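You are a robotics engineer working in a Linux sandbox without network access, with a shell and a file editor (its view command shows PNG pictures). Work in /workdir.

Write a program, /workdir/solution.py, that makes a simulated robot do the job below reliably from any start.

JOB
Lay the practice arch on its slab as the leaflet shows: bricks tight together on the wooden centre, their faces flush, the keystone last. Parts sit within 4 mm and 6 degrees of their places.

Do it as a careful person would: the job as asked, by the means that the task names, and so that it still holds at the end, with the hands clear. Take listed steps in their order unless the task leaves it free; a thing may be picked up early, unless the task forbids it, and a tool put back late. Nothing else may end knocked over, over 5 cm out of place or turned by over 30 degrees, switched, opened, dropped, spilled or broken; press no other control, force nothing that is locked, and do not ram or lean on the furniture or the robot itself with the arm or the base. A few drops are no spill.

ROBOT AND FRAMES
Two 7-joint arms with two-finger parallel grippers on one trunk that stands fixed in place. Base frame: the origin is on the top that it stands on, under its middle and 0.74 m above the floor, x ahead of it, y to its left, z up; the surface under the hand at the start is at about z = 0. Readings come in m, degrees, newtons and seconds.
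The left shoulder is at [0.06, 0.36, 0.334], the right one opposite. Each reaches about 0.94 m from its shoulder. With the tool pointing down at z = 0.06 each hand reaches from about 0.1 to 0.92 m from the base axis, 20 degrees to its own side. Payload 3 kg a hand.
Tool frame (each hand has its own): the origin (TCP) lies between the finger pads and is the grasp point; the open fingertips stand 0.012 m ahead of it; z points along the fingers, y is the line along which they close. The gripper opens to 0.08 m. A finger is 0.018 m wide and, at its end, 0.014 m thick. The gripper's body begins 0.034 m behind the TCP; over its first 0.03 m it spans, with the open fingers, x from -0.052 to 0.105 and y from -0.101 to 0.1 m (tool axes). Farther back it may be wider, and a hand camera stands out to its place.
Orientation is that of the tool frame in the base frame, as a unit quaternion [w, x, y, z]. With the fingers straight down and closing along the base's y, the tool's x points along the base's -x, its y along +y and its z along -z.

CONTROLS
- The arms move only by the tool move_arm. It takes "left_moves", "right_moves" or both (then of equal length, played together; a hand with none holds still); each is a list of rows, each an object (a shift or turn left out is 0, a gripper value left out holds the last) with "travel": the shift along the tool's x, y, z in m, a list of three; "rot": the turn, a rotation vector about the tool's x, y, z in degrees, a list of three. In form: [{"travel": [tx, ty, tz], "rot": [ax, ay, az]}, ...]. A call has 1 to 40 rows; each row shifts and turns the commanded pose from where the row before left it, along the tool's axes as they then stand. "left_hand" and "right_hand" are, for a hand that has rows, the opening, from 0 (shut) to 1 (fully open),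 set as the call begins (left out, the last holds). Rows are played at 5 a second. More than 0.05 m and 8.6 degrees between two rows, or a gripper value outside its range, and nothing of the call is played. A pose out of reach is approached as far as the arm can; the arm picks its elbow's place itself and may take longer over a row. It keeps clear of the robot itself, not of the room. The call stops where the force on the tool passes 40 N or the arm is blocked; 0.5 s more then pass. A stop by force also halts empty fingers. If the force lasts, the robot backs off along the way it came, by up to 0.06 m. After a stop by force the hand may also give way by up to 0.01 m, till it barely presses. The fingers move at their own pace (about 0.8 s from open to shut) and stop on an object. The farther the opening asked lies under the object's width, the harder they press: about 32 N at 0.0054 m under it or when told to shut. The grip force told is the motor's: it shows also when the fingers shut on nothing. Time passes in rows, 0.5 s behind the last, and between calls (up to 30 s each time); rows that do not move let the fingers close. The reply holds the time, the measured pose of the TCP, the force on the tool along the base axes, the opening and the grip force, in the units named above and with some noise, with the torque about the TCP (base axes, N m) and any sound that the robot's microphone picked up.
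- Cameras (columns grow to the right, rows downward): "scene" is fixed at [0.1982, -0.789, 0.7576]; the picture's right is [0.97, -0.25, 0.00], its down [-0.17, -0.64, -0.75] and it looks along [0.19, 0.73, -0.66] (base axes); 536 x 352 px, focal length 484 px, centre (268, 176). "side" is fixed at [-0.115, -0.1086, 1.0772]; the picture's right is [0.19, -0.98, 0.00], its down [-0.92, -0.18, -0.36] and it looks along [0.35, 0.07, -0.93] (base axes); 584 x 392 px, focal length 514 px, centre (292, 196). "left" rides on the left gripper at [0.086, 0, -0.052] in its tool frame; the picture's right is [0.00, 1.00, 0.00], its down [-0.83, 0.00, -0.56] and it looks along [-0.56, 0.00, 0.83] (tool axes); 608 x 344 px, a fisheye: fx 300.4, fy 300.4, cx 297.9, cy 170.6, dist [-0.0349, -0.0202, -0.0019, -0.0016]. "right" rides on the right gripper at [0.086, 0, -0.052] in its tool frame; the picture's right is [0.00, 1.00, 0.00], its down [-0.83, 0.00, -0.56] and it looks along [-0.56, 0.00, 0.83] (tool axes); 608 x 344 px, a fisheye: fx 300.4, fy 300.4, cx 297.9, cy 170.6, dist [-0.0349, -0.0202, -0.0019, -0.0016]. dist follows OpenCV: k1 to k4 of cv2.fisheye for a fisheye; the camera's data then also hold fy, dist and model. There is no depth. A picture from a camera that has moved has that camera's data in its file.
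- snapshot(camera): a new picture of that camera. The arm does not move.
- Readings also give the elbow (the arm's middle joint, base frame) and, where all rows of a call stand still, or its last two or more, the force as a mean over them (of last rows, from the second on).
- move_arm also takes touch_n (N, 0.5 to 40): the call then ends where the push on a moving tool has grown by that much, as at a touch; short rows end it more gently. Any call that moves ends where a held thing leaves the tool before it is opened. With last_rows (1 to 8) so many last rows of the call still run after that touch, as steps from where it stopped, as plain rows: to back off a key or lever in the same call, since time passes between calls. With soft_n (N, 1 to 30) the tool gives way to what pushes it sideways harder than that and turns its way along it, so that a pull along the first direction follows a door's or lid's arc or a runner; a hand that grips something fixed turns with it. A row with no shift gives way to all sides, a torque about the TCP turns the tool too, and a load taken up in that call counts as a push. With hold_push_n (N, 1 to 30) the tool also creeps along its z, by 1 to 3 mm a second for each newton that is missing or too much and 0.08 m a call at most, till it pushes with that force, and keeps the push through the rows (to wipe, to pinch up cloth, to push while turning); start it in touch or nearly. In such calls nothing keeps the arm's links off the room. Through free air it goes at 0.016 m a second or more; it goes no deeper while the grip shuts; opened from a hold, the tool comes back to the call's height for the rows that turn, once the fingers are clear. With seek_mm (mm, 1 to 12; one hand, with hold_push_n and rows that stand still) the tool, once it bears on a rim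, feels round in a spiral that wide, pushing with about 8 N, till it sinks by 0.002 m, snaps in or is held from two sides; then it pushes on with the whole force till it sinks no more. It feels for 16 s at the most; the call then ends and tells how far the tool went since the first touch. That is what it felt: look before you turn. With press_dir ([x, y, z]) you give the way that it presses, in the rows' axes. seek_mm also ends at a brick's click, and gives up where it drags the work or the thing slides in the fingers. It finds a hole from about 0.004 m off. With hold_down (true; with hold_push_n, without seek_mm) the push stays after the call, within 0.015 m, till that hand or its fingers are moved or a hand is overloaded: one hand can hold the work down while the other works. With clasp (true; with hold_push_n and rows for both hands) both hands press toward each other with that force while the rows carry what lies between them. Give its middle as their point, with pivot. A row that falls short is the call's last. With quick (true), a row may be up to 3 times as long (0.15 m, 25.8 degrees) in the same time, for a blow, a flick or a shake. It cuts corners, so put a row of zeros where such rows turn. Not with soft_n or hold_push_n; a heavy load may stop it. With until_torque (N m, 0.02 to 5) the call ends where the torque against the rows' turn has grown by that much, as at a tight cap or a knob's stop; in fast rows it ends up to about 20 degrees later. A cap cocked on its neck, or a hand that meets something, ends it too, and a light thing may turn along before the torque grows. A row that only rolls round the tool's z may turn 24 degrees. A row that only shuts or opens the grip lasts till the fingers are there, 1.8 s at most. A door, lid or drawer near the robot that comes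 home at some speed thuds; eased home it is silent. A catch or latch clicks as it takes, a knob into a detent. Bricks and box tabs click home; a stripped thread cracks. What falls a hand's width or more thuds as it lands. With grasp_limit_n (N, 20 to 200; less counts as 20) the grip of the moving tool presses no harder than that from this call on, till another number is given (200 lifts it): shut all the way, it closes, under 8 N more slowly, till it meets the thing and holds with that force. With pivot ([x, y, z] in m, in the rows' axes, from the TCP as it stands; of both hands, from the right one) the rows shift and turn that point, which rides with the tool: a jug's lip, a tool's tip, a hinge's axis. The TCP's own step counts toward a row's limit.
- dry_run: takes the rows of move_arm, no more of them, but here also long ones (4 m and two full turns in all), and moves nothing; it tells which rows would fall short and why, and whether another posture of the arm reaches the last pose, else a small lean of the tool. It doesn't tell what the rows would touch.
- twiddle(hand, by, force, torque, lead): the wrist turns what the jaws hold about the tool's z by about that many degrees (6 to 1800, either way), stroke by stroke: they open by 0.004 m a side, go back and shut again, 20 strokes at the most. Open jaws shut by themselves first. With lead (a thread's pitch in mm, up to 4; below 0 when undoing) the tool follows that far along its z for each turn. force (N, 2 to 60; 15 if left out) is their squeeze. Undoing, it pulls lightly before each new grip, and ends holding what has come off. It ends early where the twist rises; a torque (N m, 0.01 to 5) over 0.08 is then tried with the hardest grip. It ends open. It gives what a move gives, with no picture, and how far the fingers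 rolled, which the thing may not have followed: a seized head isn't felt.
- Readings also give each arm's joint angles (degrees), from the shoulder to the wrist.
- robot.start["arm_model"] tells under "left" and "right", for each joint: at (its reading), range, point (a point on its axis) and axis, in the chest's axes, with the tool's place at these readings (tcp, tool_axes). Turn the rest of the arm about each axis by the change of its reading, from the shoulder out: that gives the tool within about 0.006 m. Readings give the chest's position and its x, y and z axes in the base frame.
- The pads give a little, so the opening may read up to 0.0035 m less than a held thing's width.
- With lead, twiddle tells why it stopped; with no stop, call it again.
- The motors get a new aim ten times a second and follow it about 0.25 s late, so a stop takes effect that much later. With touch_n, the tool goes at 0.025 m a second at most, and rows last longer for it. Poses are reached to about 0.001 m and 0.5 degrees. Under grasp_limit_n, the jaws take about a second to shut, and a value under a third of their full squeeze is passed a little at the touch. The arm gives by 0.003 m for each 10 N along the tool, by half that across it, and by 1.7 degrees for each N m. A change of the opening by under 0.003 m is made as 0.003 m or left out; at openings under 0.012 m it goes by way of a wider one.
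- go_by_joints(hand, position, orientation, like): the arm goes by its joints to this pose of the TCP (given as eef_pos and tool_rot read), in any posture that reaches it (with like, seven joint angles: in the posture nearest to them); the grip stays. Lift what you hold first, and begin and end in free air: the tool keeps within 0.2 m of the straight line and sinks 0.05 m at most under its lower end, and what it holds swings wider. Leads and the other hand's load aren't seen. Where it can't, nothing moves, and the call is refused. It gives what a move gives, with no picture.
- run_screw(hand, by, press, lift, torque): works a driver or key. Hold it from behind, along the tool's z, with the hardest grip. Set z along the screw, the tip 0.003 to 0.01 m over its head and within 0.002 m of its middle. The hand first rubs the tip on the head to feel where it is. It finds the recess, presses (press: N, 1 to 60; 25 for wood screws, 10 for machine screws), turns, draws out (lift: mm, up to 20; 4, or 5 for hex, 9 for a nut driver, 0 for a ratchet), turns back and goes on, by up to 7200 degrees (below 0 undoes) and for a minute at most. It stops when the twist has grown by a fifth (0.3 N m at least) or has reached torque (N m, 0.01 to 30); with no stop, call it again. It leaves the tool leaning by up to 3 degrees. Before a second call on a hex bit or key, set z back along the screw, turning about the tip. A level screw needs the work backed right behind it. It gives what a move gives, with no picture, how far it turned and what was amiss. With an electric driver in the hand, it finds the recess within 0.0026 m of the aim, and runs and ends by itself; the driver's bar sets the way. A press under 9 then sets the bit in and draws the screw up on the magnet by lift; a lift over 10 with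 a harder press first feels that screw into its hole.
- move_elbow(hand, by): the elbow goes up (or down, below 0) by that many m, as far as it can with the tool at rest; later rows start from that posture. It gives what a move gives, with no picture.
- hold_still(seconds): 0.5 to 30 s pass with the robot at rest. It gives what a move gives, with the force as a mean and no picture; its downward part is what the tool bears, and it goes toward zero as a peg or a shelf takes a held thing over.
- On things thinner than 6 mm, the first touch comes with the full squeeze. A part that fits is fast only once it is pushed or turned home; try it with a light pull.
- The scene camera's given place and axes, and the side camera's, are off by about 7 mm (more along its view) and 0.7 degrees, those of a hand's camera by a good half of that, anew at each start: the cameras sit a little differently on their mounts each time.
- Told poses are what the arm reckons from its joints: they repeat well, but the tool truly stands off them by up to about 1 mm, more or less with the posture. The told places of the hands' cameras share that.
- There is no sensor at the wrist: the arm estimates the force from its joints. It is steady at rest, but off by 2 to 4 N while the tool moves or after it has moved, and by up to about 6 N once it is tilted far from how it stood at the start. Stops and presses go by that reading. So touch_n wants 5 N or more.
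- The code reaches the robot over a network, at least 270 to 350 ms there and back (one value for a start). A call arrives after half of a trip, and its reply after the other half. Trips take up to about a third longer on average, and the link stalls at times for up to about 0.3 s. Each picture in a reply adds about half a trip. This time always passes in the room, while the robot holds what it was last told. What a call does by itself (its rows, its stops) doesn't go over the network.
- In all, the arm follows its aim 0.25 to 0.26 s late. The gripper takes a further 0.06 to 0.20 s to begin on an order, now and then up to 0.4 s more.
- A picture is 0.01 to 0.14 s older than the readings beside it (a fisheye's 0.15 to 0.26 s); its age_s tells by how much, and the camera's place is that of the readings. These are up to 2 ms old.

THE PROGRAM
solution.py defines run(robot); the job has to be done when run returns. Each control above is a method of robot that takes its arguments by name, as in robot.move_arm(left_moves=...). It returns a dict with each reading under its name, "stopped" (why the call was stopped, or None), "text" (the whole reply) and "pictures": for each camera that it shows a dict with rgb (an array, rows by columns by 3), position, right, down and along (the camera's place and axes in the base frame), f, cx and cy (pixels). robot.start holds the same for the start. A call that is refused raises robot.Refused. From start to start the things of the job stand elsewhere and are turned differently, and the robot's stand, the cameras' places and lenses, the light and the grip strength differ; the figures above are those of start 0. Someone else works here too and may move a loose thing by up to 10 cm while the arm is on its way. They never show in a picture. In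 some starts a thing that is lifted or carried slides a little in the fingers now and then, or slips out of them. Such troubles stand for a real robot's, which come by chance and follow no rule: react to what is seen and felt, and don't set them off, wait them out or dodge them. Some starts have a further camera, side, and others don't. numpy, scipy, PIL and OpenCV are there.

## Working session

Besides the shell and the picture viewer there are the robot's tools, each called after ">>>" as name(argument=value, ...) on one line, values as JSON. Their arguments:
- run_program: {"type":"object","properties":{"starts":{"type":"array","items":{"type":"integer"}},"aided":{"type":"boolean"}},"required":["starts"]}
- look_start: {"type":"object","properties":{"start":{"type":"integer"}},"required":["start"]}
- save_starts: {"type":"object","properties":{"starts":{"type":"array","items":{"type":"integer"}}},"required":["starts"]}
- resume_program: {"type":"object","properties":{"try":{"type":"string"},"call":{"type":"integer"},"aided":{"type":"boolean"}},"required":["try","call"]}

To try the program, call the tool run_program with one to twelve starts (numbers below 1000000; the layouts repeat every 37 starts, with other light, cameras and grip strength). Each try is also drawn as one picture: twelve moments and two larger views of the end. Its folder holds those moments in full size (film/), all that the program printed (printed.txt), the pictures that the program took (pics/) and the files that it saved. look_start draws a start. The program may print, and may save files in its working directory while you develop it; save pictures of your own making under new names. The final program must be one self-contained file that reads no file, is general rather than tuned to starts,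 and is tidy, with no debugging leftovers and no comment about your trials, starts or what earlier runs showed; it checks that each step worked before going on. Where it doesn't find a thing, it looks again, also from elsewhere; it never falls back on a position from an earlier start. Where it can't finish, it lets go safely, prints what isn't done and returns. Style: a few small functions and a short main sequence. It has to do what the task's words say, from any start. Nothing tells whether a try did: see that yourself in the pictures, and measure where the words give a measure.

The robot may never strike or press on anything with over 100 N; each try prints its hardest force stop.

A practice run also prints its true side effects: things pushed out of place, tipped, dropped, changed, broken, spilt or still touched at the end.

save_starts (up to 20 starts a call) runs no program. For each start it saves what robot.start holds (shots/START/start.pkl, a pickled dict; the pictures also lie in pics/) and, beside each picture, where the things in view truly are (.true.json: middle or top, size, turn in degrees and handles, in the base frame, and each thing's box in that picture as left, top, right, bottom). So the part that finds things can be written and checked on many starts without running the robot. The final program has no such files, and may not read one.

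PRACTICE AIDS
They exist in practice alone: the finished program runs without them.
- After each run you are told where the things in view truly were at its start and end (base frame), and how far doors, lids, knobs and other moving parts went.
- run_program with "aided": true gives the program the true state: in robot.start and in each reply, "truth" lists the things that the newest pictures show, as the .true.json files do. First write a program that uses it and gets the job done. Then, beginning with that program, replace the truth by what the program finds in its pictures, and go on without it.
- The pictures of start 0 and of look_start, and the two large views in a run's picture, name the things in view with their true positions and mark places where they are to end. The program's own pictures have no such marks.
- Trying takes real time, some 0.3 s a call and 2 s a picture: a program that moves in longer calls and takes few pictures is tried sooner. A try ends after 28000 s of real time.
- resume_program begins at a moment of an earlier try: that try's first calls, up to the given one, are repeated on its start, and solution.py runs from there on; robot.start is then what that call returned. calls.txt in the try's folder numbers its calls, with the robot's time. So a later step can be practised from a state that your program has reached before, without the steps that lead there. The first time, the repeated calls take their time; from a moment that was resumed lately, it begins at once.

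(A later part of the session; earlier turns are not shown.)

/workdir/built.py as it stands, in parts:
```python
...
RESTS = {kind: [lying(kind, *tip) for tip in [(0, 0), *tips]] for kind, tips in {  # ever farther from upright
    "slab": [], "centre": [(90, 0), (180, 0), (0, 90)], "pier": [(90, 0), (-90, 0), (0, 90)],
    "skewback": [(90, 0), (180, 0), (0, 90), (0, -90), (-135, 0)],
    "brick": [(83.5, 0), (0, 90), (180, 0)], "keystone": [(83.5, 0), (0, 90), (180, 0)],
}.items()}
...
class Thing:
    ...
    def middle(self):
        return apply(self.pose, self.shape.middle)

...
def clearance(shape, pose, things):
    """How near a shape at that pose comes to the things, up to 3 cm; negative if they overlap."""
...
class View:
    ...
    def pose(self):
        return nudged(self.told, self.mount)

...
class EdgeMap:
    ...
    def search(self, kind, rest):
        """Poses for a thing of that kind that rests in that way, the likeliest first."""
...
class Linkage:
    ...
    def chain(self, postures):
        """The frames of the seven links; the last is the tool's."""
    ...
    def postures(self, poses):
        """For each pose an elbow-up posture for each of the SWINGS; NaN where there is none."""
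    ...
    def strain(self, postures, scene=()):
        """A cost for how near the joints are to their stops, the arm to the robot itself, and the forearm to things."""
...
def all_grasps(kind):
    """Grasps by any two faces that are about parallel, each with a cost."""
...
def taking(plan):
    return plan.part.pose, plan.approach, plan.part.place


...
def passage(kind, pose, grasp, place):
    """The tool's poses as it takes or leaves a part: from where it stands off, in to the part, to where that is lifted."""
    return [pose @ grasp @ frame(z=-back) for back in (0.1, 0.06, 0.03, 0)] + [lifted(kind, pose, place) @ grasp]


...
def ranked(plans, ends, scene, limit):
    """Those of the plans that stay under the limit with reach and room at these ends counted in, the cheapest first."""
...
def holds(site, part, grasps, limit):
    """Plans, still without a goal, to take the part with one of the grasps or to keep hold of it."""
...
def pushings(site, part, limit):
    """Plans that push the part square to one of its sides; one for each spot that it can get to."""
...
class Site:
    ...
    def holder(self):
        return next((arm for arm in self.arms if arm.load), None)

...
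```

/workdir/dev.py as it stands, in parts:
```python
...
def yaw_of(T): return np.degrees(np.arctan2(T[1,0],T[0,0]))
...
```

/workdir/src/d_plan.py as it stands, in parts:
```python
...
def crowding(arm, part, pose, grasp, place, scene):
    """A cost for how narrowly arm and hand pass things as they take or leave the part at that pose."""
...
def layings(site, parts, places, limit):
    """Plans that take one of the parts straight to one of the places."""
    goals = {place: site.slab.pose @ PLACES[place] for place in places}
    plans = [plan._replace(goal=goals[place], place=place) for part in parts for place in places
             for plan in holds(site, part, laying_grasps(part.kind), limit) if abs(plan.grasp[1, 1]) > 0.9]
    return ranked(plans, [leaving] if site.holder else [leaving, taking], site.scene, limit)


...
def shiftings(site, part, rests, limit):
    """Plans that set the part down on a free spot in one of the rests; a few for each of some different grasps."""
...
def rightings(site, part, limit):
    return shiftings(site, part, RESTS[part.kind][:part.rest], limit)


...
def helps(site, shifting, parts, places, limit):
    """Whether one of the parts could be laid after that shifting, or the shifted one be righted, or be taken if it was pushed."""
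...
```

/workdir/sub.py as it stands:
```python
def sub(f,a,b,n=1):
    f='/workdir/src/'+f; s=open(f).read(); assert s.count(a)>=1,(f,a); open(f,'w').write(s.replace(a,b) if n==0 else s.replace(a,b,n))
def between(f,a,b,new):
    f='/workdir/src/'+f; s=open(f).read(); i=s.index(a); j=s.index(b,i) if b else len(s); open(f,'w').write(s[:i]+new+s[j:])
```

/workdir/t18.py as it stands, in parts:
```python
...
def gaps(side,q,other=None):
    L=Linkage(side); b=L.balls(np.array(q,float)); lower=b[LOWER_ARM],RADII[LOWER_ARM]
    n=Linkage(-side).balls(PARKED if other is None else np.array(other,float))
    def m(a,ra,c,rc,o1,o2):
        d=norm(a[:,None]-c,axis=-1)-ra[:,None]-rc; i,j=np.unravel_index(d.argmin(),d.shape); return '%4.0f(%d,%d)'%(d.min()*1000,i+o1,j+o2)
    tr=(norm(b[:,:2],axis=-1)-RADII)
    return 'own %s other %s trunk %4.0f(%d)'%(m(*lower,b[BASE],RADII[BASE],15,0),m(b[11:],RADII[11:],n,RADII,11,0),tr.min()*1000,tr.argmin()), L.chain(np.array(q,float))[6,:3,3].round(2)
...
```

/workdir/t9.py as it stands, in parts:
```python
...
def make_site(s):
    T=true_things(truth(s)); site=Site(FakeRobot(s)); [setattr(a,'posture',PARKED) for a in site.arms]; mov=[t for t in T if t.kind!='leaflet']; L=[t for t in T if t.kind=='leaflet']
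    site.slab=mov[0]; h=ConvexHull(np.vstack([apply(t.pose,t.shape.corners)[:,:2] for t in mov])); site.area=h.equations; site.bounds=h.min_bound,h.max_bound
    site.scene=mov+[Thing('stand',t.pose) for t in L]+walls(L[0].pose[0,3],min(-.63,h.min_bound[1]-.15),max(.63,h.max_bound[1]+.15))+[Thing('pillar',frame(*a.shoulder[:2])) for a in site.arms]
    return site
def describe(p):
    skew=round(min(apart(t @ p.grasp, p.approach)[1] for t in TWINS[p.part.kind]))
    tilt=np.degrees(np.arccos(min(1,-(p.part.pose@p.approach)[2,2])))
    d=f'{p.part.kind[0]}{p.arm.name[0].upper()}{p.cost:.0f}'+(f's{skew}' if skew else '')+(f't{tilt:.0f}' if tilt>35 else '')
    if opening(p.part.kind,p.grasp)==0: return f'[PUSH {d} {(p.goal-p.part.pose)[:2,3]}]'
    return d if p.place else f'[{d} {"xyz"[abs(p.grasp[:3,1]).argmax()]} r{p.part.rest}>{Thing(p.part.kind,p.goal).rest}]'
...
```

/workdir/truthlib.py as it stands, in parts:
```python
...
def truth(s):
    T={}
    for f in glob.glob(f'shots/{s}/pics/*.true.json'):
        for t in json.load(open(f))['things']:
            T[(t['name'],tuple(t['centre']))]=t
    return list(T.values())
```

```bash
cd /workdir && export OMP_NUM_THREADS=1 && cat > t28.py <<'E'
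from t9 import *
from t18 import gaps
site=make_site(22); part=min((t for t in site.scene if t.kind=='skewback'),key=lambda t:norm(t.middle[:2]-(0,.23)))
print(truth(22)[:14][3], part.pose[:2,3], yaw_of(part.pose))
for clean in (0,1):
    if clean: site.scene=[t for t in site.scene if not t.loose or t is part]
    t0=time.time()
    for p in itertools.islice(ranked(holds(site,part,all_grasps('skewback'),200),[taking],site.scene,200),4):
        poses=passage('skewback',*taking(p)); Q=p.arm.postures(np.array(poses)); c=p.arm.strain(Q).max(0)
        print(describe(p._replace(place=1)),(p.approach[:3,3]*1000).round(),Q[3,c.argmin()].round(),gaps(p.arm.side,Q[3,c.argmin()])[0])
    print(time.time()-t0,[describe(p) for p in pushings(site,part,100)])
E
python t28.py
```

```text
{'name': 'skewback', 'centre': [-0.005, 0.225, 0.019], 'size': [0.078, 0.046, 0.039], 'yaw': -72.0, 'tilt': 0, 'foot_top_z': [0.0, 0.039]} [-0.01  0.23] -72.0
sL46s8t41 [ 1. -0. 33.] [-15.  62.  60. 170. -68.  63.  61.] own   31(30,0) other  328(21,7) trunk   69(21)
sR56s22 [25. -0. 33.] [ 18.  87.  71. 117. -78.  55.  17.] own  173(15,10) other   34(26,0) trunk   56(19)
sR57s15 [25. -0. 33.] [ 25.  70.  63. 119. -72.  42.  21.] own  170(15,10) other   39(28,0) trunk   38(19)
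sR57s22 [17. -0. 33.] [ 50.  44.  41. 127.  11.  10. -42.] own  159(15,10) other   30(28,0) trunk   47(17)
3.0800068378448486 []
sL12s8t41 [25. -0. 25.] [-11.  63.  60. 166. -66.  63.  60.] own   50(29,1) other  312(21,7) trunk   58(21)
sL12s8t41 [25. -0. 33.] [-14.  65.  62. 166. -66.  65.  61.] own   51(29,1) other  309(21,7) trunk   57(21)
sL14s8t41 [17. -0. 33.] [-14.  64.  61. 167. -66.  65.  61.] own   45(30,0) other  315(21,7) trunk   61(21)
sL16s8t41 [17. -0. 25.] [-12.  62.  59. 167. -67.  62.  60.] own   44(29,1) other  318(21,7) trunk   61(21)
2.012707233428955 []
```

```bash
cd /workdir && export OMP_NUM_THREADS=1 && python - <<'E'
from sub import *
between('d_plan.py','def helps(',None,'''def leads_to(plan, search, *arguments):
    """Whether the search finds something once the plan's part is at its goal."""
    before, plan.part.pose = plan.part.pose, plan.goal
    found = any(search(*arguments))
    plan.part.pose = before
    return found


def advances(site, part, places, limit):
    yield from layings(site, [part], places, limit)
    yield from rightings(site, part, limit)


def ways(site, parts, places, limit):
    """Plans that lay one of the parts, else right it, else shift it to where it can be laid or righted."""
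    yield from layings(site, parts, places, limit)
    for part in parts:
        yield from (plan for plan in rightings(site, part, limit) if leads_to(plan, advances, site, part, places, limit))
    for part in parts:
        yield from rightings(site, part, limit)
    for part in parts:
        plans = shiftings(site, part, RESTS[part.kind][part.rest:part.rest + 1], limit)
        yield from (plan for plan in plans if leads_to(plan, advances, site, part, places, limit))


def hinders(kind, pose, plan):
    """Whether such a thing at that pose would be in the way of the plan."""
    costs = ([crowding(plan.arm, plan.part, *end(plan), things) for things in ([], [Thing(kind, pose)])]
             for end in ([taking, leaving] if plan.place else [taking]))
    return any(beside > alone + 2 for alone, beside in costs)


def clearings(site, part, places, limit):
    """Plans that move other parts out of the way of the best plan that there would be for this one without them."""
    scene, others = site.scene, [t for t in site.scene if t.loose and t is not part]
    site.scene = [t for t in scene if t not in others]
    wish = next(ways(site, [part], places, limit), None)
    site.scene = scene
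    for other in others:
        if wish and hinders(other.kind, other.pose, wish):
            plans = itertools.chain(shiftings(site, other, RESTS[other.kind][:other.rest + 1], limit), pushings(site, other, limit))
            yield from (plan for plan in plans if not hinders(other.kind, plan.goal, wish))


def plans_for(site, parts, places):
    """Ways to get on, roomy ones first: with one of the parts, else by clearing its way or pushing it into the open.

    What is in the hand comes first, then what has fallen on or against the slab, or was laid too early.
    """
    laid = [site.slab, *site.slab.riders]
    strays = [t for t in site.scene if t.loose and t.rest == len(RESTS[t.kind]) and clearance(t.shape, t.pose, laid) < 0.01]
    strays += [t for t in laid if t.kind == "keystone" and t.place not in places]
    for part, limit in itertools.product([site.holder.load] if site.holder else strays, (20, 45)):
        yield from advances(site, part, places if part in parts else [], limit)
    for limit in () if site.holder else (20, 45):
        yield from ways(site, parts, places, limit)
        for part in (part for part in parts if part.loose):
            yield from clearings(site, part, places, limit)
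            plans = sorted(pushings(site, part, limit), key=lambda plan: plan.cost)
            yield from (plan for plan in plans if leads_to(plan, ways, site, [part], places, limit))
''')
E
python -c "import dev"; (timeout 570 python t9.py 2 17 5 0 4 8 11 > o1.txt 2>&1 & timeout 570 python t9.py 22 16 20 23 3 27 > o2.txt 2>&1; wait); sort -n o1.txt o2.txt | cut -c1-220
```

```text
0 17 cR4s8 pL9 [bL3 x r0>0]
2 66 pR9s8 [PUSH pL4 [ 0.13 -0.05]] pL14 sL33s15t57 [kR14s15 x r0>0]
3 10 cR9s8 pR11 bL11s8 bR17s8t41
4 13 pR16s8 [bR7t50 x r0>0]
5 32 cL4s8 pR16s15 [bL1 y r0>0] [kL2 y r0>0] [sR18s15t52 y r0>0]
8 17 pL11 [sR15s8t41 y r0>0] sL9s8 [bR2 x r0>0]
11 18 cR4s8 pR9 pL13
16 34 pL9 [sR2 y r0>0] [pL15s8t50 y r0>0] pR10 sR11s15 bR5s8 bR11s15 kL6s8
17 17 cR4s8 pL8 sR31s35 bL9 bR11s15
20 21 cL3s8 pR11 [pR7s8 y r0>0] pR20s8 [sR14s8t41 y r0>0] bL10s15 kL8s15
22 31 cR8s15 pL14s8 [pL8t40 y r0>0] pR10 [bR4 x r0>0] [sL15s8t41 y r0>0] sR19s15 bR9s8
23 39 [cR11t50 y r0>0] cR13 pR10 bR16s15t35 [bL11 x r0>0] bR13
27 49 cL7s8 pR11 sR9t48 bR17t40 bL15s25 [bL4 x r0>0] kR8t40
```

```bash
cd /workdir && ls && cat build.sh && wc -l src/* && cat src/a_geometry.py
```

```text
base_explore.py
build.sh
built.py
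cal18.pkl
dev.py
exp.txt
exp2.txt
exp3.txt
handfit.py
k2.py
kin.py
laid.pkl
lay.py
lg.sh
meas.npy
meas.py
mkstock.py
montage.py
o1.txt
o2.txt
pics
raw.sh
runs
shots
solution.py
src
src_v1
src_v2
src_v3
src_v4
start0
stocks.pkl
sub.py
survey_old.py
t1.py
t10.py
t11.py
t12.py
t13.py
t14.py
t15.py
t16.py
t17.py
t18.py
t19.py
t2.py
t20.py
t21.py
t22.py
t23.py
t24.py
t25.py
t26.py
t27.py
t28.py
t3.py
t4.py
t5.py
t6.py
t7.py
t8.py
t9.py
truthlib.py
v
cd /workdir; cat src/[a-y]_*.py src/zz_debug.txt > solution.py; python -c "import ast;ast.parse(open('solution.py').read())" && wc -l solution.py
  239 src/a_geometry.py
  265 src/b_vision.py
  272 src/c_arm.py
  245 src/d_plan.py
  350 src/e_job.py
  135 src/zz_debug.txt
 1506 total
"""Lays the practice arch on its slab: centre, piers, skewbacks, bricks in pairs, keystone.

Things are modelled as convex solids and located by fitting their edges to pictures from the
hand cameras. Lengths are in metres, angles in degrees, poses are 4 x 4 matrices.
"""
import functools
import heapq
import itertools
from collections import Counter, namedtuple

import cv2
import numpy as np
from numpy.linalg import inv, norm
from scipy.linalg import block_diag
from scipy.ndimage import maximum_filter
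from scipy.spatial import ConvexHull
from scipy.spatial.transform import Rotation

MM = 0.001


# ---------------------------------------------------------------- poses and shapes

def frame(x=0.0, y=0.0, z=0.0, yaw=0.0, pitch=0.0, roll=0.0):
    pose = np.eye(4)
    pose[:3, :3] = Rotation.from_euler("ZYX", [yaw, pitch, roll], degrees=True).as_matrix()
    pose[:3, 3] = x, y, z
    return pose


def apply(pose, points):
    return points @ pose[:3, :3].T + pose[:3, 3]


def nudged(pose, step):
    """The pose after a shift and a turn (radians), both along its own axes."""
    change = frame(*step[:3])
    change[:3, :3] = Rotation.from_rotvec(step[3:]).as_matrix()
    return pose @ change


def step_to(pose, other):
    """The step with which nudged() leads from one pose to the other."""
    change = inv(pose) @ other
    return np.r_[change[:3, 3], Rotation.from_matrix(change[:3, :3]).as_rotvec()]


def apart(pose, other):
    """Distance and angle between two poses."""
    step = step_to(pose, other)
    return norm(step[:3]), np.degrees(norm(step[3:]))


def alike(pose, other, angle=14):
    return norm(pose[:3, 3] - other[:3, 3]) < 0.03 and (pose[:3, :3] * other[:3, :3]).sum() > 1 + 2 * np.cos(np.radians(angle))


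def unit(vectors):
    return vectors / (norm(vectors, axis=-1, keepdims=True) + 1e-12)


def prism(outline, y0, y1):
    return np.array([(x, y, z) for y in (y0, y1) for x, z in outline]) * MM


def block(x0, x1, y0, y1, z0, z1):
    return prism([(x0, z0), (x1, z0), (x1, z1), (x0, z1)], y0, y1)


def ring(x, radius, z, count=16):
    angle = np.arange(count) * 2 * np.pi / count
    return np.c_[x + radius * np.cos(angle), radius * np.sin(angle), np.full(count, z)] * MM


class Shape:
    """Convex solids with points along their edges, each with its direction and two face normals."""

    def __init__(self, solids, rims=(), spacing=3 * MM):
        self.corners, self.planes, edges = np.vstack(solids), [], []
        for corners in solids:
            hull = ConvexHull(corners)
            self.planes.append(np.unique(hull.equations.round(7), axis=0))
            for i, k in np.ndindex(hull.neighbors.shape):
                j = hull.neighbors[i, k]
                first, second = hull.equations[[i, j], :3]
                if j > i and first @ second < 1 - 1e-6:
                    edges.append((*corners[np.delete(hull.simplices[i], k)], first, second))
        for rim, normal in rims:
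            edges += [(a, b, normal, normal) for a, b in zip(rim, np.roll(rim, 1, 0))]
        samples = []
        for a, b, first, second in edges:
            count = max(1, round(norm(b - a) / spacing))
            samples += [(a + (b - a) * (i + 0.5) / count, unit(b - a), first, second) for i in range(count)]
        self.points, self.along, self.first, self.second = np.array(samples).transpose(1, 0, 2)
        bend = (self.first * self.second).sum(1)
        self.rim = bend > 1 - 1e-9
        self.rounded = (bend > 0.9) & ~self.rim
        self.groove = (bend > 0.95) & ~self.rim  # shows only from close by
        self.probes = np.vstack([self.points, self.corners, *(corners.mean(0) for corners in solids)])
        self.middle = (self.corners.min(0) + self.corners.max(0)) / 2
        self.radius = norm(self.corners - self.middle, axis=1).max()

    def distance(self, points):
        """A lower bound of the distance to the nearest of the points; negative if one is inside."""
        points = points[norm(points - self.middle, axis=1) < self.radius + 0.03]
        return min((points @ p[:, :3].T + p[:, 3]).max(1).min(initial=0.03) for p in self.planes)

    def hides(self, points, eye):
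        hidden = np.zeros(len(points), bool)
        for planes in self.planes:
            rate = (eye - points) @ planes[:, :3].T + 1e-15
            reach = -(points @ planes[:, :3].T + planes[:, 3] + 0.4 * MM) / rate
            hidden |= np.where(rate < 0, reach, 0).max(1, initial=0) < np.where(rate > 0, reach, 1).min(1, initial=1)
        return hidden


def brick_shape(outline, hole=False):
    top = max(z for _, z in outline)
    rims = [(ring(19, 6, top), (0, 0, 1)), (ring(19, 6, 0), (0, 0, -1))] if hole else []
    return Shape([prism(outline, -22.85, 22.85)], rims)


def slab_shape():
    solids = [block(-171.8, 171.8, -54.6, 54.6, 0, 26.4)]
    for s in (1, -1):
        solids += [block(s * 161.2, s * 166.4, -19.5, 19.5, 26.4, 82.5), block(-59.8, 59.8, s * 26.6, s * 30.6, 26.4, 32.8),
                   np.vstack([ring(s * 140, 5.1, 26.4), ring(s * 140, 5.1, 85.3), ring(s * 140, 3.4, 89.2)])]
    return Shape(solids, spacing=4 * MM)


@functools.cache
def finger_shape(width_mm):
    outlines = [(0, 12), (14, 12), (16, -8), (0, -8)], [(0, -8), (16, -8), (27, -26), (27, -36), (0, -36)]
    return Shape([np.array([(x, s * (width_mm / 2 + y), z) for x in (-10.5, 10.5) for y, z in outline]) * MM
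                  for s in (1, -1) for outline in outlines])


HAND = Shape([
    prism([(-19, -34), (19, -34), (32, -90), (32, -112), (-32, -112), (-32, -90)], -102, 102),
    block(-52, -20, -18, 18, -85, -45),
    prism([(78, -43), (108, -43), (108, -78), (25, -110), (25, -90)], -13, 13),
    block(-40, 40, 0, 90, -150, -110),
    np.vstack([ring(0, 47, -100, 10), ring(0, 47, -260, 10)]),
], spacing=5 * MM)
CAMERA = frame(0.086, 0, -0.052, pitch=-34) @ frame(yaw=90)
DOWN = frame(pitch=180)

WEDGE = 90 / 7
CROWN = [(115.8 * np.sin(a), 115.8 * np.cos(a) - 48) for a in np.radians(WEDGE * np.arange(-2.5, 3))]
SHAPES = {
    "slab": slab_shape(),
    "leaflet": Shape([prism([(-96, 4), (53, 266), (54, 265), (-95, 3)], -210, 210)], spacing=8 * MM),
    "stand": Shape([prism([(-98, 0), (53, 267), (100, 0)], -211, 211)], spacing=8 * MM),
    "wall": Shape([block(110, 300, -1200, 1200, 0, 1000)], spacing=1),
    "pillar": Shape([np.vstack([ring(0, 72, 0, 12), ring(0, 72, 400, 12)])], spacing=0.04),
    "centre": brick_shape([(-80.15, 0), (80.15, 0), (-80.15, 35.1), (80.15, 35.1)] + CROWN),
    "pier": brick_shape([(-38.8, 0), (38.8, 0), (38.8, 34), (-38.8, 34)], hole=True),
    "skewback": brick_shape([(-38.6, 0), (38.6, 0), (38.6, 38.5), (0, 38.5)], hole=True),
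    "brick": brick_shape([(-12.8, 0), (12.8, 0), (19.05, 55), (-19.05, 55)]),
    "keystone": brick_shape([(-12.8, 0), (12.8, 0), (20.85, 71), (-20.85, 71)]),
}
TWINS = {  # the turns after which a thing looks the same
    **dict.fromkeys(("slab", "centre", "brick", "keystone"), [frame(), frame(yaw=180)]),
    "pier": [frame(), frame(z=0.034, roll=180)], "skewback": [frame()], "leaflet": [frame()],
}
PINNED, VOUSSOIRS = ("pier", "skewback"), ("brick", "keystone")
HUES = {  # log(red / green), log(green / blue)
    "slab": (0.04, 0.07), "leaflet": (0.04, 0.08), "centre": (0.28, 0.38), "pier": (0.2, 0.21),
    "skewback": (0.18, 0.33), "brick": (0.65, 0.32), "keystone": (0.04, 0.08),
}


def lying(kind, pitch, roll):
    """The pose of a part that is tipped that way and lies on the table over the origin."""
    pose = frame(pitch=pitch, roll=roll)
    corners = apply(pose, SHAPES[kind].corners)
    return frame(*-(corners.min(0) + corners.max(0))[:2] / 2, -corners[:, 2].min()) @ pose


RESTS = {kind: [lying(kind, *tip) for tip in [(0, 0), *tips]] for kind, tips in {  # ever farther from upright
    "slab": [], "centre": [(90, 0), (180, 0), (0, 90)], "pier": [(90, 0), (-90, 0), (0, 90)],
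    "skewback": [(90, 0), (180, 0), (0, 90), (0, -90), (-135, 0)],
    "brick": [(83.5, 0), (0, 90), (180, 0)], "keystone": [(83.5, 0), (0, 90), (180, 0)],
}.items()}
RESTS["leaflet"] = [np.eye(4)]

BED = frame(z=0.0268)
PLACES = {  # (kind, number counted from the middle) -> pose in the slab's frame
    ("centre", 0): BED,
    **{(kind, side): BED @ frame(yaw=90 - 90 * side) @ frame(0.121, 0, z)
       for kind, z in (("pier", 0), ("skewback", 0.034)) for side in (1, -1)},
    **{("brick" if number else "keystone", number): BED @ frame(z=-0.048, pitch=number * WEDGE) @ frame(z=0.1152)
       for number in (3, -3, 2, -2, 1, -1, 0)},
}
STEPS = [list(step) for _, step in itertools.groupby(PLACES, lambda place: (place[0], abs(place[1])))]


class Thing:
    def __init__(self, kind, pose):
        self.kind, self.shape, self.pose = kind, SHAPES[kind], pose
        self.riders = []  # what has been laid on it
        self.place, self.askew, self.lays = None, False, 0

    @property
    def middle(self):
        return apply(self.pose, self.shape.middle)

    @property
    def loose(self):
        return self.kind in ("centre", *PINNED, *VOUSSOIRS) and not self.place

    @property
    def rest(self):
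        """Which of its rests it has; one past the last if it does not lie flat on the table."""
        for number, rest in enumerate(RESTS[self.kind]):
            for pose in self.pose @ TWINS[self.kind]:
                if pose[2, :3] @ rest[2, :3] > 0.997 and abs(apply(pose, self.shape.corners)[:, 2].min()) < 4 * MM:
                    return number
        return len(RESTS[self.kind])

    def move_to(self, pose):
        for rider in self.riders:
            rider.pose = pose @ inv(self.pose) @ rider.pose
        self.pose = pose

    def off(self, pose):
        """How far its middle is from where it would be at that pose, and by what angle it is turned."""
        return norm(apply(pose, self.shape.middle) - self.middle), apart(pose, self.pose)[1]


def clearance(shape, pose, things):
    """How near a shape at that pose comes to the things, up to 3 cm; negative if they overlap."""
    gaps = [0.03]
    for thing in things:
        if norm(apply(pose, shape.middle) - thing.middle) < shape.radius + thing.shape.radius + 0.03:
            into = inv(thing.pose) @ pose
            gaps.append(thing.shape.distance(apply(into, shape.probes)))
            gaps.append(shape.distance(apply(inv(into), thing.shape.probes)))
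    return min(gaps)
```

```bash
cd /workdir && cat src/b_vision.py
```

```text
# ---------------------------------------------------------------- seeing

class View:
    """One picture of a hand camera. The mount is that camera's correction, shared by its views."""

    def __init__(self, picture, mount, width):
        self.lens, self.mount, self.carried = picture, mount, {}
        self.told = frame(*picture["position"])
        self.told[:3, :3] = Rotation.from_matrix(np.c_[picture["right"], picture["down"], picture["along"]]).as_matrix()
        self.image = cv2.GaussianBlur(picture["rgb"].astype(np.float32), (0, 0), 0.6)
        self.tool, self.fingers = self.told @ inv(CAMERA), finger_shape(round(width / MM))

    @property
    def pose(self):
        return nudged(self.told, self.mount)

    def project(self, points):
        """Pixels of the points, and which of them lie in the picture."""
        local = apply(inv(self.pose), points)
        angle = np.arctan2(norm(local[..., :2], axis=-1), local[..., 2])
        bent = angle * np.polyval([*self.lens["dist"][::-1], 1], np.minimum(angle, 1.2) ** 2)
        pixels = unit(local[..., :2]) * (self.lens["f"] * bent)[..., None] + (self.lens["cx"], self.lens["cy"])
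        inside = (angle < 0.98) & ((pixels > 4) & (pixels < np.array(self.image.shape[1::-1]) - 5)).all(-1)
        return pixels, inside

    def sample(self, pixels):
        return cv2.remap(self.image, pixels.astype(np.float32), None, cv2.INTER_CUBIC, borderMode=cv2.BORDER_REPLICATE)

    def beside(self, thing, scene):
        """The other things, with the hand's load as it was when the picture was taken."""
        return [self.carried.get(other, other) for other in scene if other is not thing]

    def open_to(self, points, things):
        """Which of the points neither the fingers nor the things hide."""
        eye, hidden = self.pose[:3, 3], np.zeros(len(points), bool)
        rays = unit(points - eye)
        for shape, pose in [(self.fingers, self.tool)] + [(t.shape, t.pose) for t in things]:
            near = norm(np.cross(apply(pose, shape.middle) - eye, rays), axis=1) < shape.radius
            if near.any():
                back = inv(pose)
                hidden[near] |= shape.hides(apply(back, points[near]), apply(back, eye))
        return ~hidden


Edges = namedtuple("Edges", "points slope offset weight worth crosswise")


def find_edges(view, thing, scene, reach):
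    """Looks within reach pixels of the thing's visible edges for edges in the picture."""
    shape, eye = thing.shape, view.pose[:3, 3]
    sight = unit(apply(inv(thing.pose), eye) - shape.points)
    low, high = np.sort([(shape.first * sight).sum(1), (shape.second * sight).sum(1)], axis=0)
    points = apply(thing.pose, shape.points)
    pixels, shown = view.project(points)
    smooth = shape.rounded & ~(shape.groove & (norm(points - eye, axis=1) < 0.2))
    shown &= np.where(smooth, low * high < 0, (high > 0.1) & ((low < 0) | (low > 0.1)))
    shown &= (points[:, 2] > 2 * MM) | (thing.kind != "slab")
    shown[shown] = view.open_to(points[shown], [thing, *view.beside(thing, scene)])
    if not shown.any():
        return Edges(np.zeros((0, 3)), np.zeros((0, 3)), *np.zeros((4, 0)))
    points, pixels = points[shown], pixels[shown]
    rates = (view.project(points[:, None] + np.eye(3) * 1e-5)[0] - pixels[:, None]) / 1e-5
    along = unit(np.einsum("nk,nki->ni", shape.along[shown] @ thing.pose[:3, :3].T, rates))
    across = along[:, ::-1] * (1, -1)
    steps = np.arange(-reach - 1, reach + 1.01, 0.25)
    line = pixels[:, None] + across[:, None] * steps[:, None]
    before, middle, after = (view.sample(line + k * along[:, None]) for k in (-1.2, 0, 1.2))
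    profile = (before + middle + after) / 3
    contrast = norm(profile[:, 4:] - profile[:, :-4], axis=2)
    lengthwise = norm(after - before, axis=2)[:, 3:-3] / 2.4
    left, here, right, steps = contrast[:, :-2], contrast[:, 1:-1], contrast[:, 2:], steps[3:-3]
    strength = (here - 2 * lengthwise) / (0.05 * profile[:, 3:-3].mean(2) + 4)
    strength = np.clip(strength, 0, 2) * ((here > left) & (here >= right))
    best = np.arange(len(points)), (strength * np.exp(-1.5 * (steps / reach) ** 2)).argmax(1)
    peak = 0.125 * (left - right)[best] / np.minimum((left - 2 * here + right)[best], -1e-6)
    worth = np.where(shape.rim[shown], 4, np.where(points[:, 2] < 2 * MM, 0.5, 1))
    return Edges(points, np.einsum("ni,nki->nk", across, rates), steps[best[1]] + np.clip(peak, -0.2, 0.2),
                 worth * np.minimum(strength[best], 1), worth, abs(shape.along[shown, 1]) > 0.7)


def pull(edges, pose):
    """How the edges move across themselves in the picture as the pose is nudged."""
    slope = edges.slope @ pose[:3, :3]
    return np.c_[slope, np.cross(apply(inv(pose), edges.points), slope)]


def leeway(axes, shifts, turns):
    """A way to let things move in a fit: by so many mm along and degrees about the given axes."""
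    def steps(thing):
        own = thing.pose[:3, :3].T @ axes[:3, :3]
        ways = block_diag(own * shifts * MM, own * np.radians(turns))
        ways[:3, 3:] = np.cross(thing.shape.middle, ways[3:, 3:], axisb=0, axisc=0)
        return ways
    return steps


ON_TABLE = leeway(np.eye(4), (20, 20, 0), (0, 0, 15))


def fit(things, views, scene=(), reaches=(8, 5, 3, 2, 1.5), ways=ON_TABLE, mounts=()):
    """Moves the things, and the cameras on the mounts given, till their edges meet those seen."""
    count, scene = len(things) + len(mounts), {*scene, *things}
    moves = [ways(thing) for thing in things] + [np.diag([0.005] * 3 + [0.007] * 3)] * len(mounts)
    total = np.zeros(6 * count)
    for reach in reaches:
        rows, found = [], []
        for view, (i, thing) in itertools.product(views, enumerate(things)):
            for part in [thing, *thing.riders]:
                edges = find_edges(view, part, scene, reach)
                row = np.zeros((len(edges.points), count, 6))
                row[:, i] = pull(edges, thing.pose) @ moves[i]
                for j, mount in enumerate(mounts, len(things)):
                    if mount is view.mount:
                        row[:, j] = -pull(edges, view.pose) @ moves[j]
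                rows.append(row.reshape(-1, 6 * count))
                found.append((edges.offset, edges.weight * (1 if part is thing else 0.3)))
        rows, (offsets, weights), step = np.vstack(rows), np.hstack(found), np.zeros(6 * count)
        for softness in (2, 1, 0.5, 0.25, 0.2, 0.2):
            weighted = rows.T * weights / (1 + ((offsets - rows @ step) / (softness * reach)) ** 2)
            step = np.linalg.solve(weighted @ rows + np.eye(6 * count) * reach, weighted @ offsets - total)
        total += step
        steps = [move @ part for move, part in zip(moves, step.reshape(-1, 6))]
        for thing, change in zip(things, steps):
            thing.move_to(nudged(thing.pose, change))
        for mount, change in zip(mounts, steps[len(things):]):
            mount += change


def agreement(thing, views, scene=(), blur=1.0):
    """The share of the thing's visible edges that the pictures bear out, and how much edge is visible.

    Edges that run one way can't make up for a lack of those that run the other way.
    """
    found, total = np.zeros(2), np.zeros(2)
    for view in views:
        edges = find_edges(view, thing, scene, 2 * blur)
        groups = np.array([edges.crosswise, 1 - edges.crosswise])
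        found += groups @ (edges.weight * np.exp(-0.5 * (edges.offset / blur) ** 2))
        total += groups @ edges.worth
    agreement.parts = found / (total + 3), total
    return min(found.sum() / (total.sum() + 10), 1.6 * min((found + 3) / (total + 6))), total.sum()


def measure(thing, views, scene, ways, starts=(), least=0.4):
    """Fits the thing anew, also from shifted starts; tells whether it is about where it was thought to be."""
    before, results = thing.pose, []
    for start in [np.eye(4), *starts]:
        thing.move_to(start @ before)
        fit([thing], views, scene, (12, 8, 5, 3, 2, 1.5), ways)
        rating = agreement(thing, views, scene)[0] - 0.05 * bool(results)
        results.append((rating, thing.pose))
        if rating > 0.62:
            break
    rating, pose = max(results, key=lambda result: result[0])
    thing.move_to(pose)
    note("refit", thing, before, rating, len(results), views, scene)
    thing.move_to(pose if rating > least else before)
    return rating > least


class EdgeMap:
    """Edges of several views laid over each other on level planes, where only true ones coincide."""

    def __init__(self, views, low, high, cell=3 * MM):
        self.views, self.cell, self.planes = views, cell, {}
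        self.grid = np.stack(np.meshgrid(*(np.arange(a, b, cell) for a, b in zip(low, high)), indexing="ij"), -1)

    def plane(self, level):
        """Edge directions at that height, with doubled angles so that opposite gradients add up."""
        if level not in self.planes:
            points = np.dstack([self.grid, np.full(self.grid.shape[:2], level * self.cell)])
            edges, cover = 0, 0.7
            for view in self.views:
                pixels, inside = view.project(points)
                inside[inside] = view.open_to(points[inside], view.carried.values())
                inside = cv2.erode(inside.astype(np.float32), np.ones((3, 3)))
                inside *= np.clip(0.45 / norm(points - view.pose[:3, 3], axis=2), 0, 1) ** 4
                image = np.log(np.maximum(view.sample(pixels), 0) + 12)
                image = 3 * image - 2 * image.mean(2, keepdims=True)
                rise = ((cv2.Sobel(image, -1, 0, 1) + 1j * cv2.Sobel(image, -1, 1, 0)) ** 2).sum(2)
                edges, cover = edges + inside * rise / (abs(rise) + 0.8), cover + inside
            self.planes[level] = (edges / cover).astype(np.complex64)
        return self.planes[level]

    def search(self, kind, rest):
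        """Poses for a thing of that kind that rests in that way, the likeliest first."""
        shape, size = SHAPES[kind], self.grid.shape[:2]
        points, along = apply(rest, shape.points), shape.along @ rest[:3, :3].T
        upper = np.flatnonzero(upper_edges(shape, rest) & ((abs(along[:, 2]) < 0.3) | (kind == "leaflet")))
        upper = upper[::max(1, len(upper) // 50)]
        levels = np.round(points[upper, 2] / self.cell).astype(int)
        pad = int(2 * shape.radius / self.cell)
        planes = {level: np.pad(self.plane(level), pad) for level in set(levels)}
        sweep = 180 if len(TWINS[kind]) > 1 and (rest @ TWINS[kind][1])[2, :3] @ rest[2, :3] > 0.99 else 360
        span = 30 if kind == "leaflet" else sweep / 2  # a leaflet faces the robot
        peaks = []
        for yaw in np.arange(-span, span, min(10, np.degrees(1.5 * self.cell / shape.radius))):
            turn = frame(yaw=yaw)
            shifts = np.round(apply(turn, points[upper])[:, :2] / self.cell).astype(int) + pad
            phases = -(unit(apply(turn, along[upper])[:, :2]) @ (1, -1j)).astype(np.complex64) ** 2
            score = sum(planes[level][i:i + size[0], j:j + size[1]] * phase
                        for level, (i, j), phase in zip(levels, shifts, phases)).real / len(upper)
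            tops = (score == maximum_filter(score, 7)) & (score > 0.12)
            peaks += [(s, *place, yaw) for s, place in zip(score[tops], self.grid[tops])]
        tried = np.zeros((0, 3))
        for _, x, y, yaw in sorted(peaks, reverse=True)[:1500]:
            turned = abs((tried[:, 2] - yaw + sweep / 2) % sweep - sweep / 2)
            if not ((norm(tried[:, :2] - (x, y), axis=1) < 4 * self.cell) & (turned < 25)).any():
                tried = np.vstack([tried, (x, y, yaw)])
                yield Thing(kind, frame(x, y, 0, yaw) @ rest)


def upper_edges(shape, pose):
    return (np.maximum(shape.first @ pose[2, :3], shape.second @ pose[2, :3]) > 0.45) & ~shape.rounded


def hues_at(points, view, things):
    """The hues that the view shows at the points; NaN where they are hidden."""
    pixels, shown = view.project(points)
    shown[shown] = view.open_to(points[shown], things)
    columns, rows = np.where(shown[:, None], pixels, 0).round().astype(int).T
    return np.where(shown[:, None], -np.diff(np.log(view.image[rows, columns] + 5)), np.nan)


def hue_error(thing, views, scene=()):
    """How far the thing's upper side is from showing the hue of its kind."""
    points = thing.shape.points[upper_edges(thing.shape, thing.pose)][::3]
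    points = apply(thing.pose, 0.8 * points + 0.2 * points.mean(0))
    hues = np.vstack([hues_at(points, view, view.beside(thing, scene)) for view in views])
    return norm(np.nanmedian(hues, axis=0) - HUES[thing.kind]) if np.isfinite(hues[:, 0]).sum() > 5 else 1


def hue_votes(thing, points, views, scene):
    """For each point, how many views show the thing's hue there and how many another.

    A view has no say where something of a like hue lies behind the point.
    """
    errors = []
    for view in views:
        others = view.beside(thing, scene)
        alike_in_hue = [t for t in others if t.kind in HUES and norm(np.subtract(HUES[t.kind], HUES[thing.kind])) < 0.3]
        telling = view.open_to(points + 0.15 * unit(points - view.pose[:3, 3]), alike_in_hue)
        errors.append(np.where(telling, norm(hues_at(points, view, others) - HUES[thing.kind], axis=1), np.nan))
    return (np.array(errors) < 0.25).sum(0), (np.array(errors) >= 0.25).sum(0)


def detect(wanted, edge_map, scene, tipped=False, least=0.45, reaches=(5, 3, 2, 1.5), blur=0.8):
    """Finds as many as it can of the wanted kinds (a list, with repeats) beside the known scene."""
    views, rated, found, wanted = edge_map.views, [], [], list(wanted)
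    for kind in dict.fromkeys(wanted):
        for rest in RESTS[kind][:None if tipped else 1]:
            fresh = (t for t in edge_map.search(kind, rest)
                     if clearance(t.shape, t.pose, scene) > -6 * MM and hue_error(t, views, scene) < 0.25)
            for thing in itertools.islice(fresh, 8 + 3 * wanted.count(kind)):
                fit([thing], views, scene, reaches)
                rated.append((agreement(thing, views, scene, blur)[0] - 0.5 * hue_error(thing, views, scene), thing))
    for rating, thing in sorted(rated, key=lambda entry: -entry[0]):
        free = clearance(thing.shape, thing.pose, [*scene, *found]) > -3 * MM
        if rating > least and thing.kind in wanted and free and all(norm(t.middle - thing.middle) > 0.02 for t in found):
            wanted.remove(thing.kind)
            found.append(thing)
    detect.rated = rated
    return found
```

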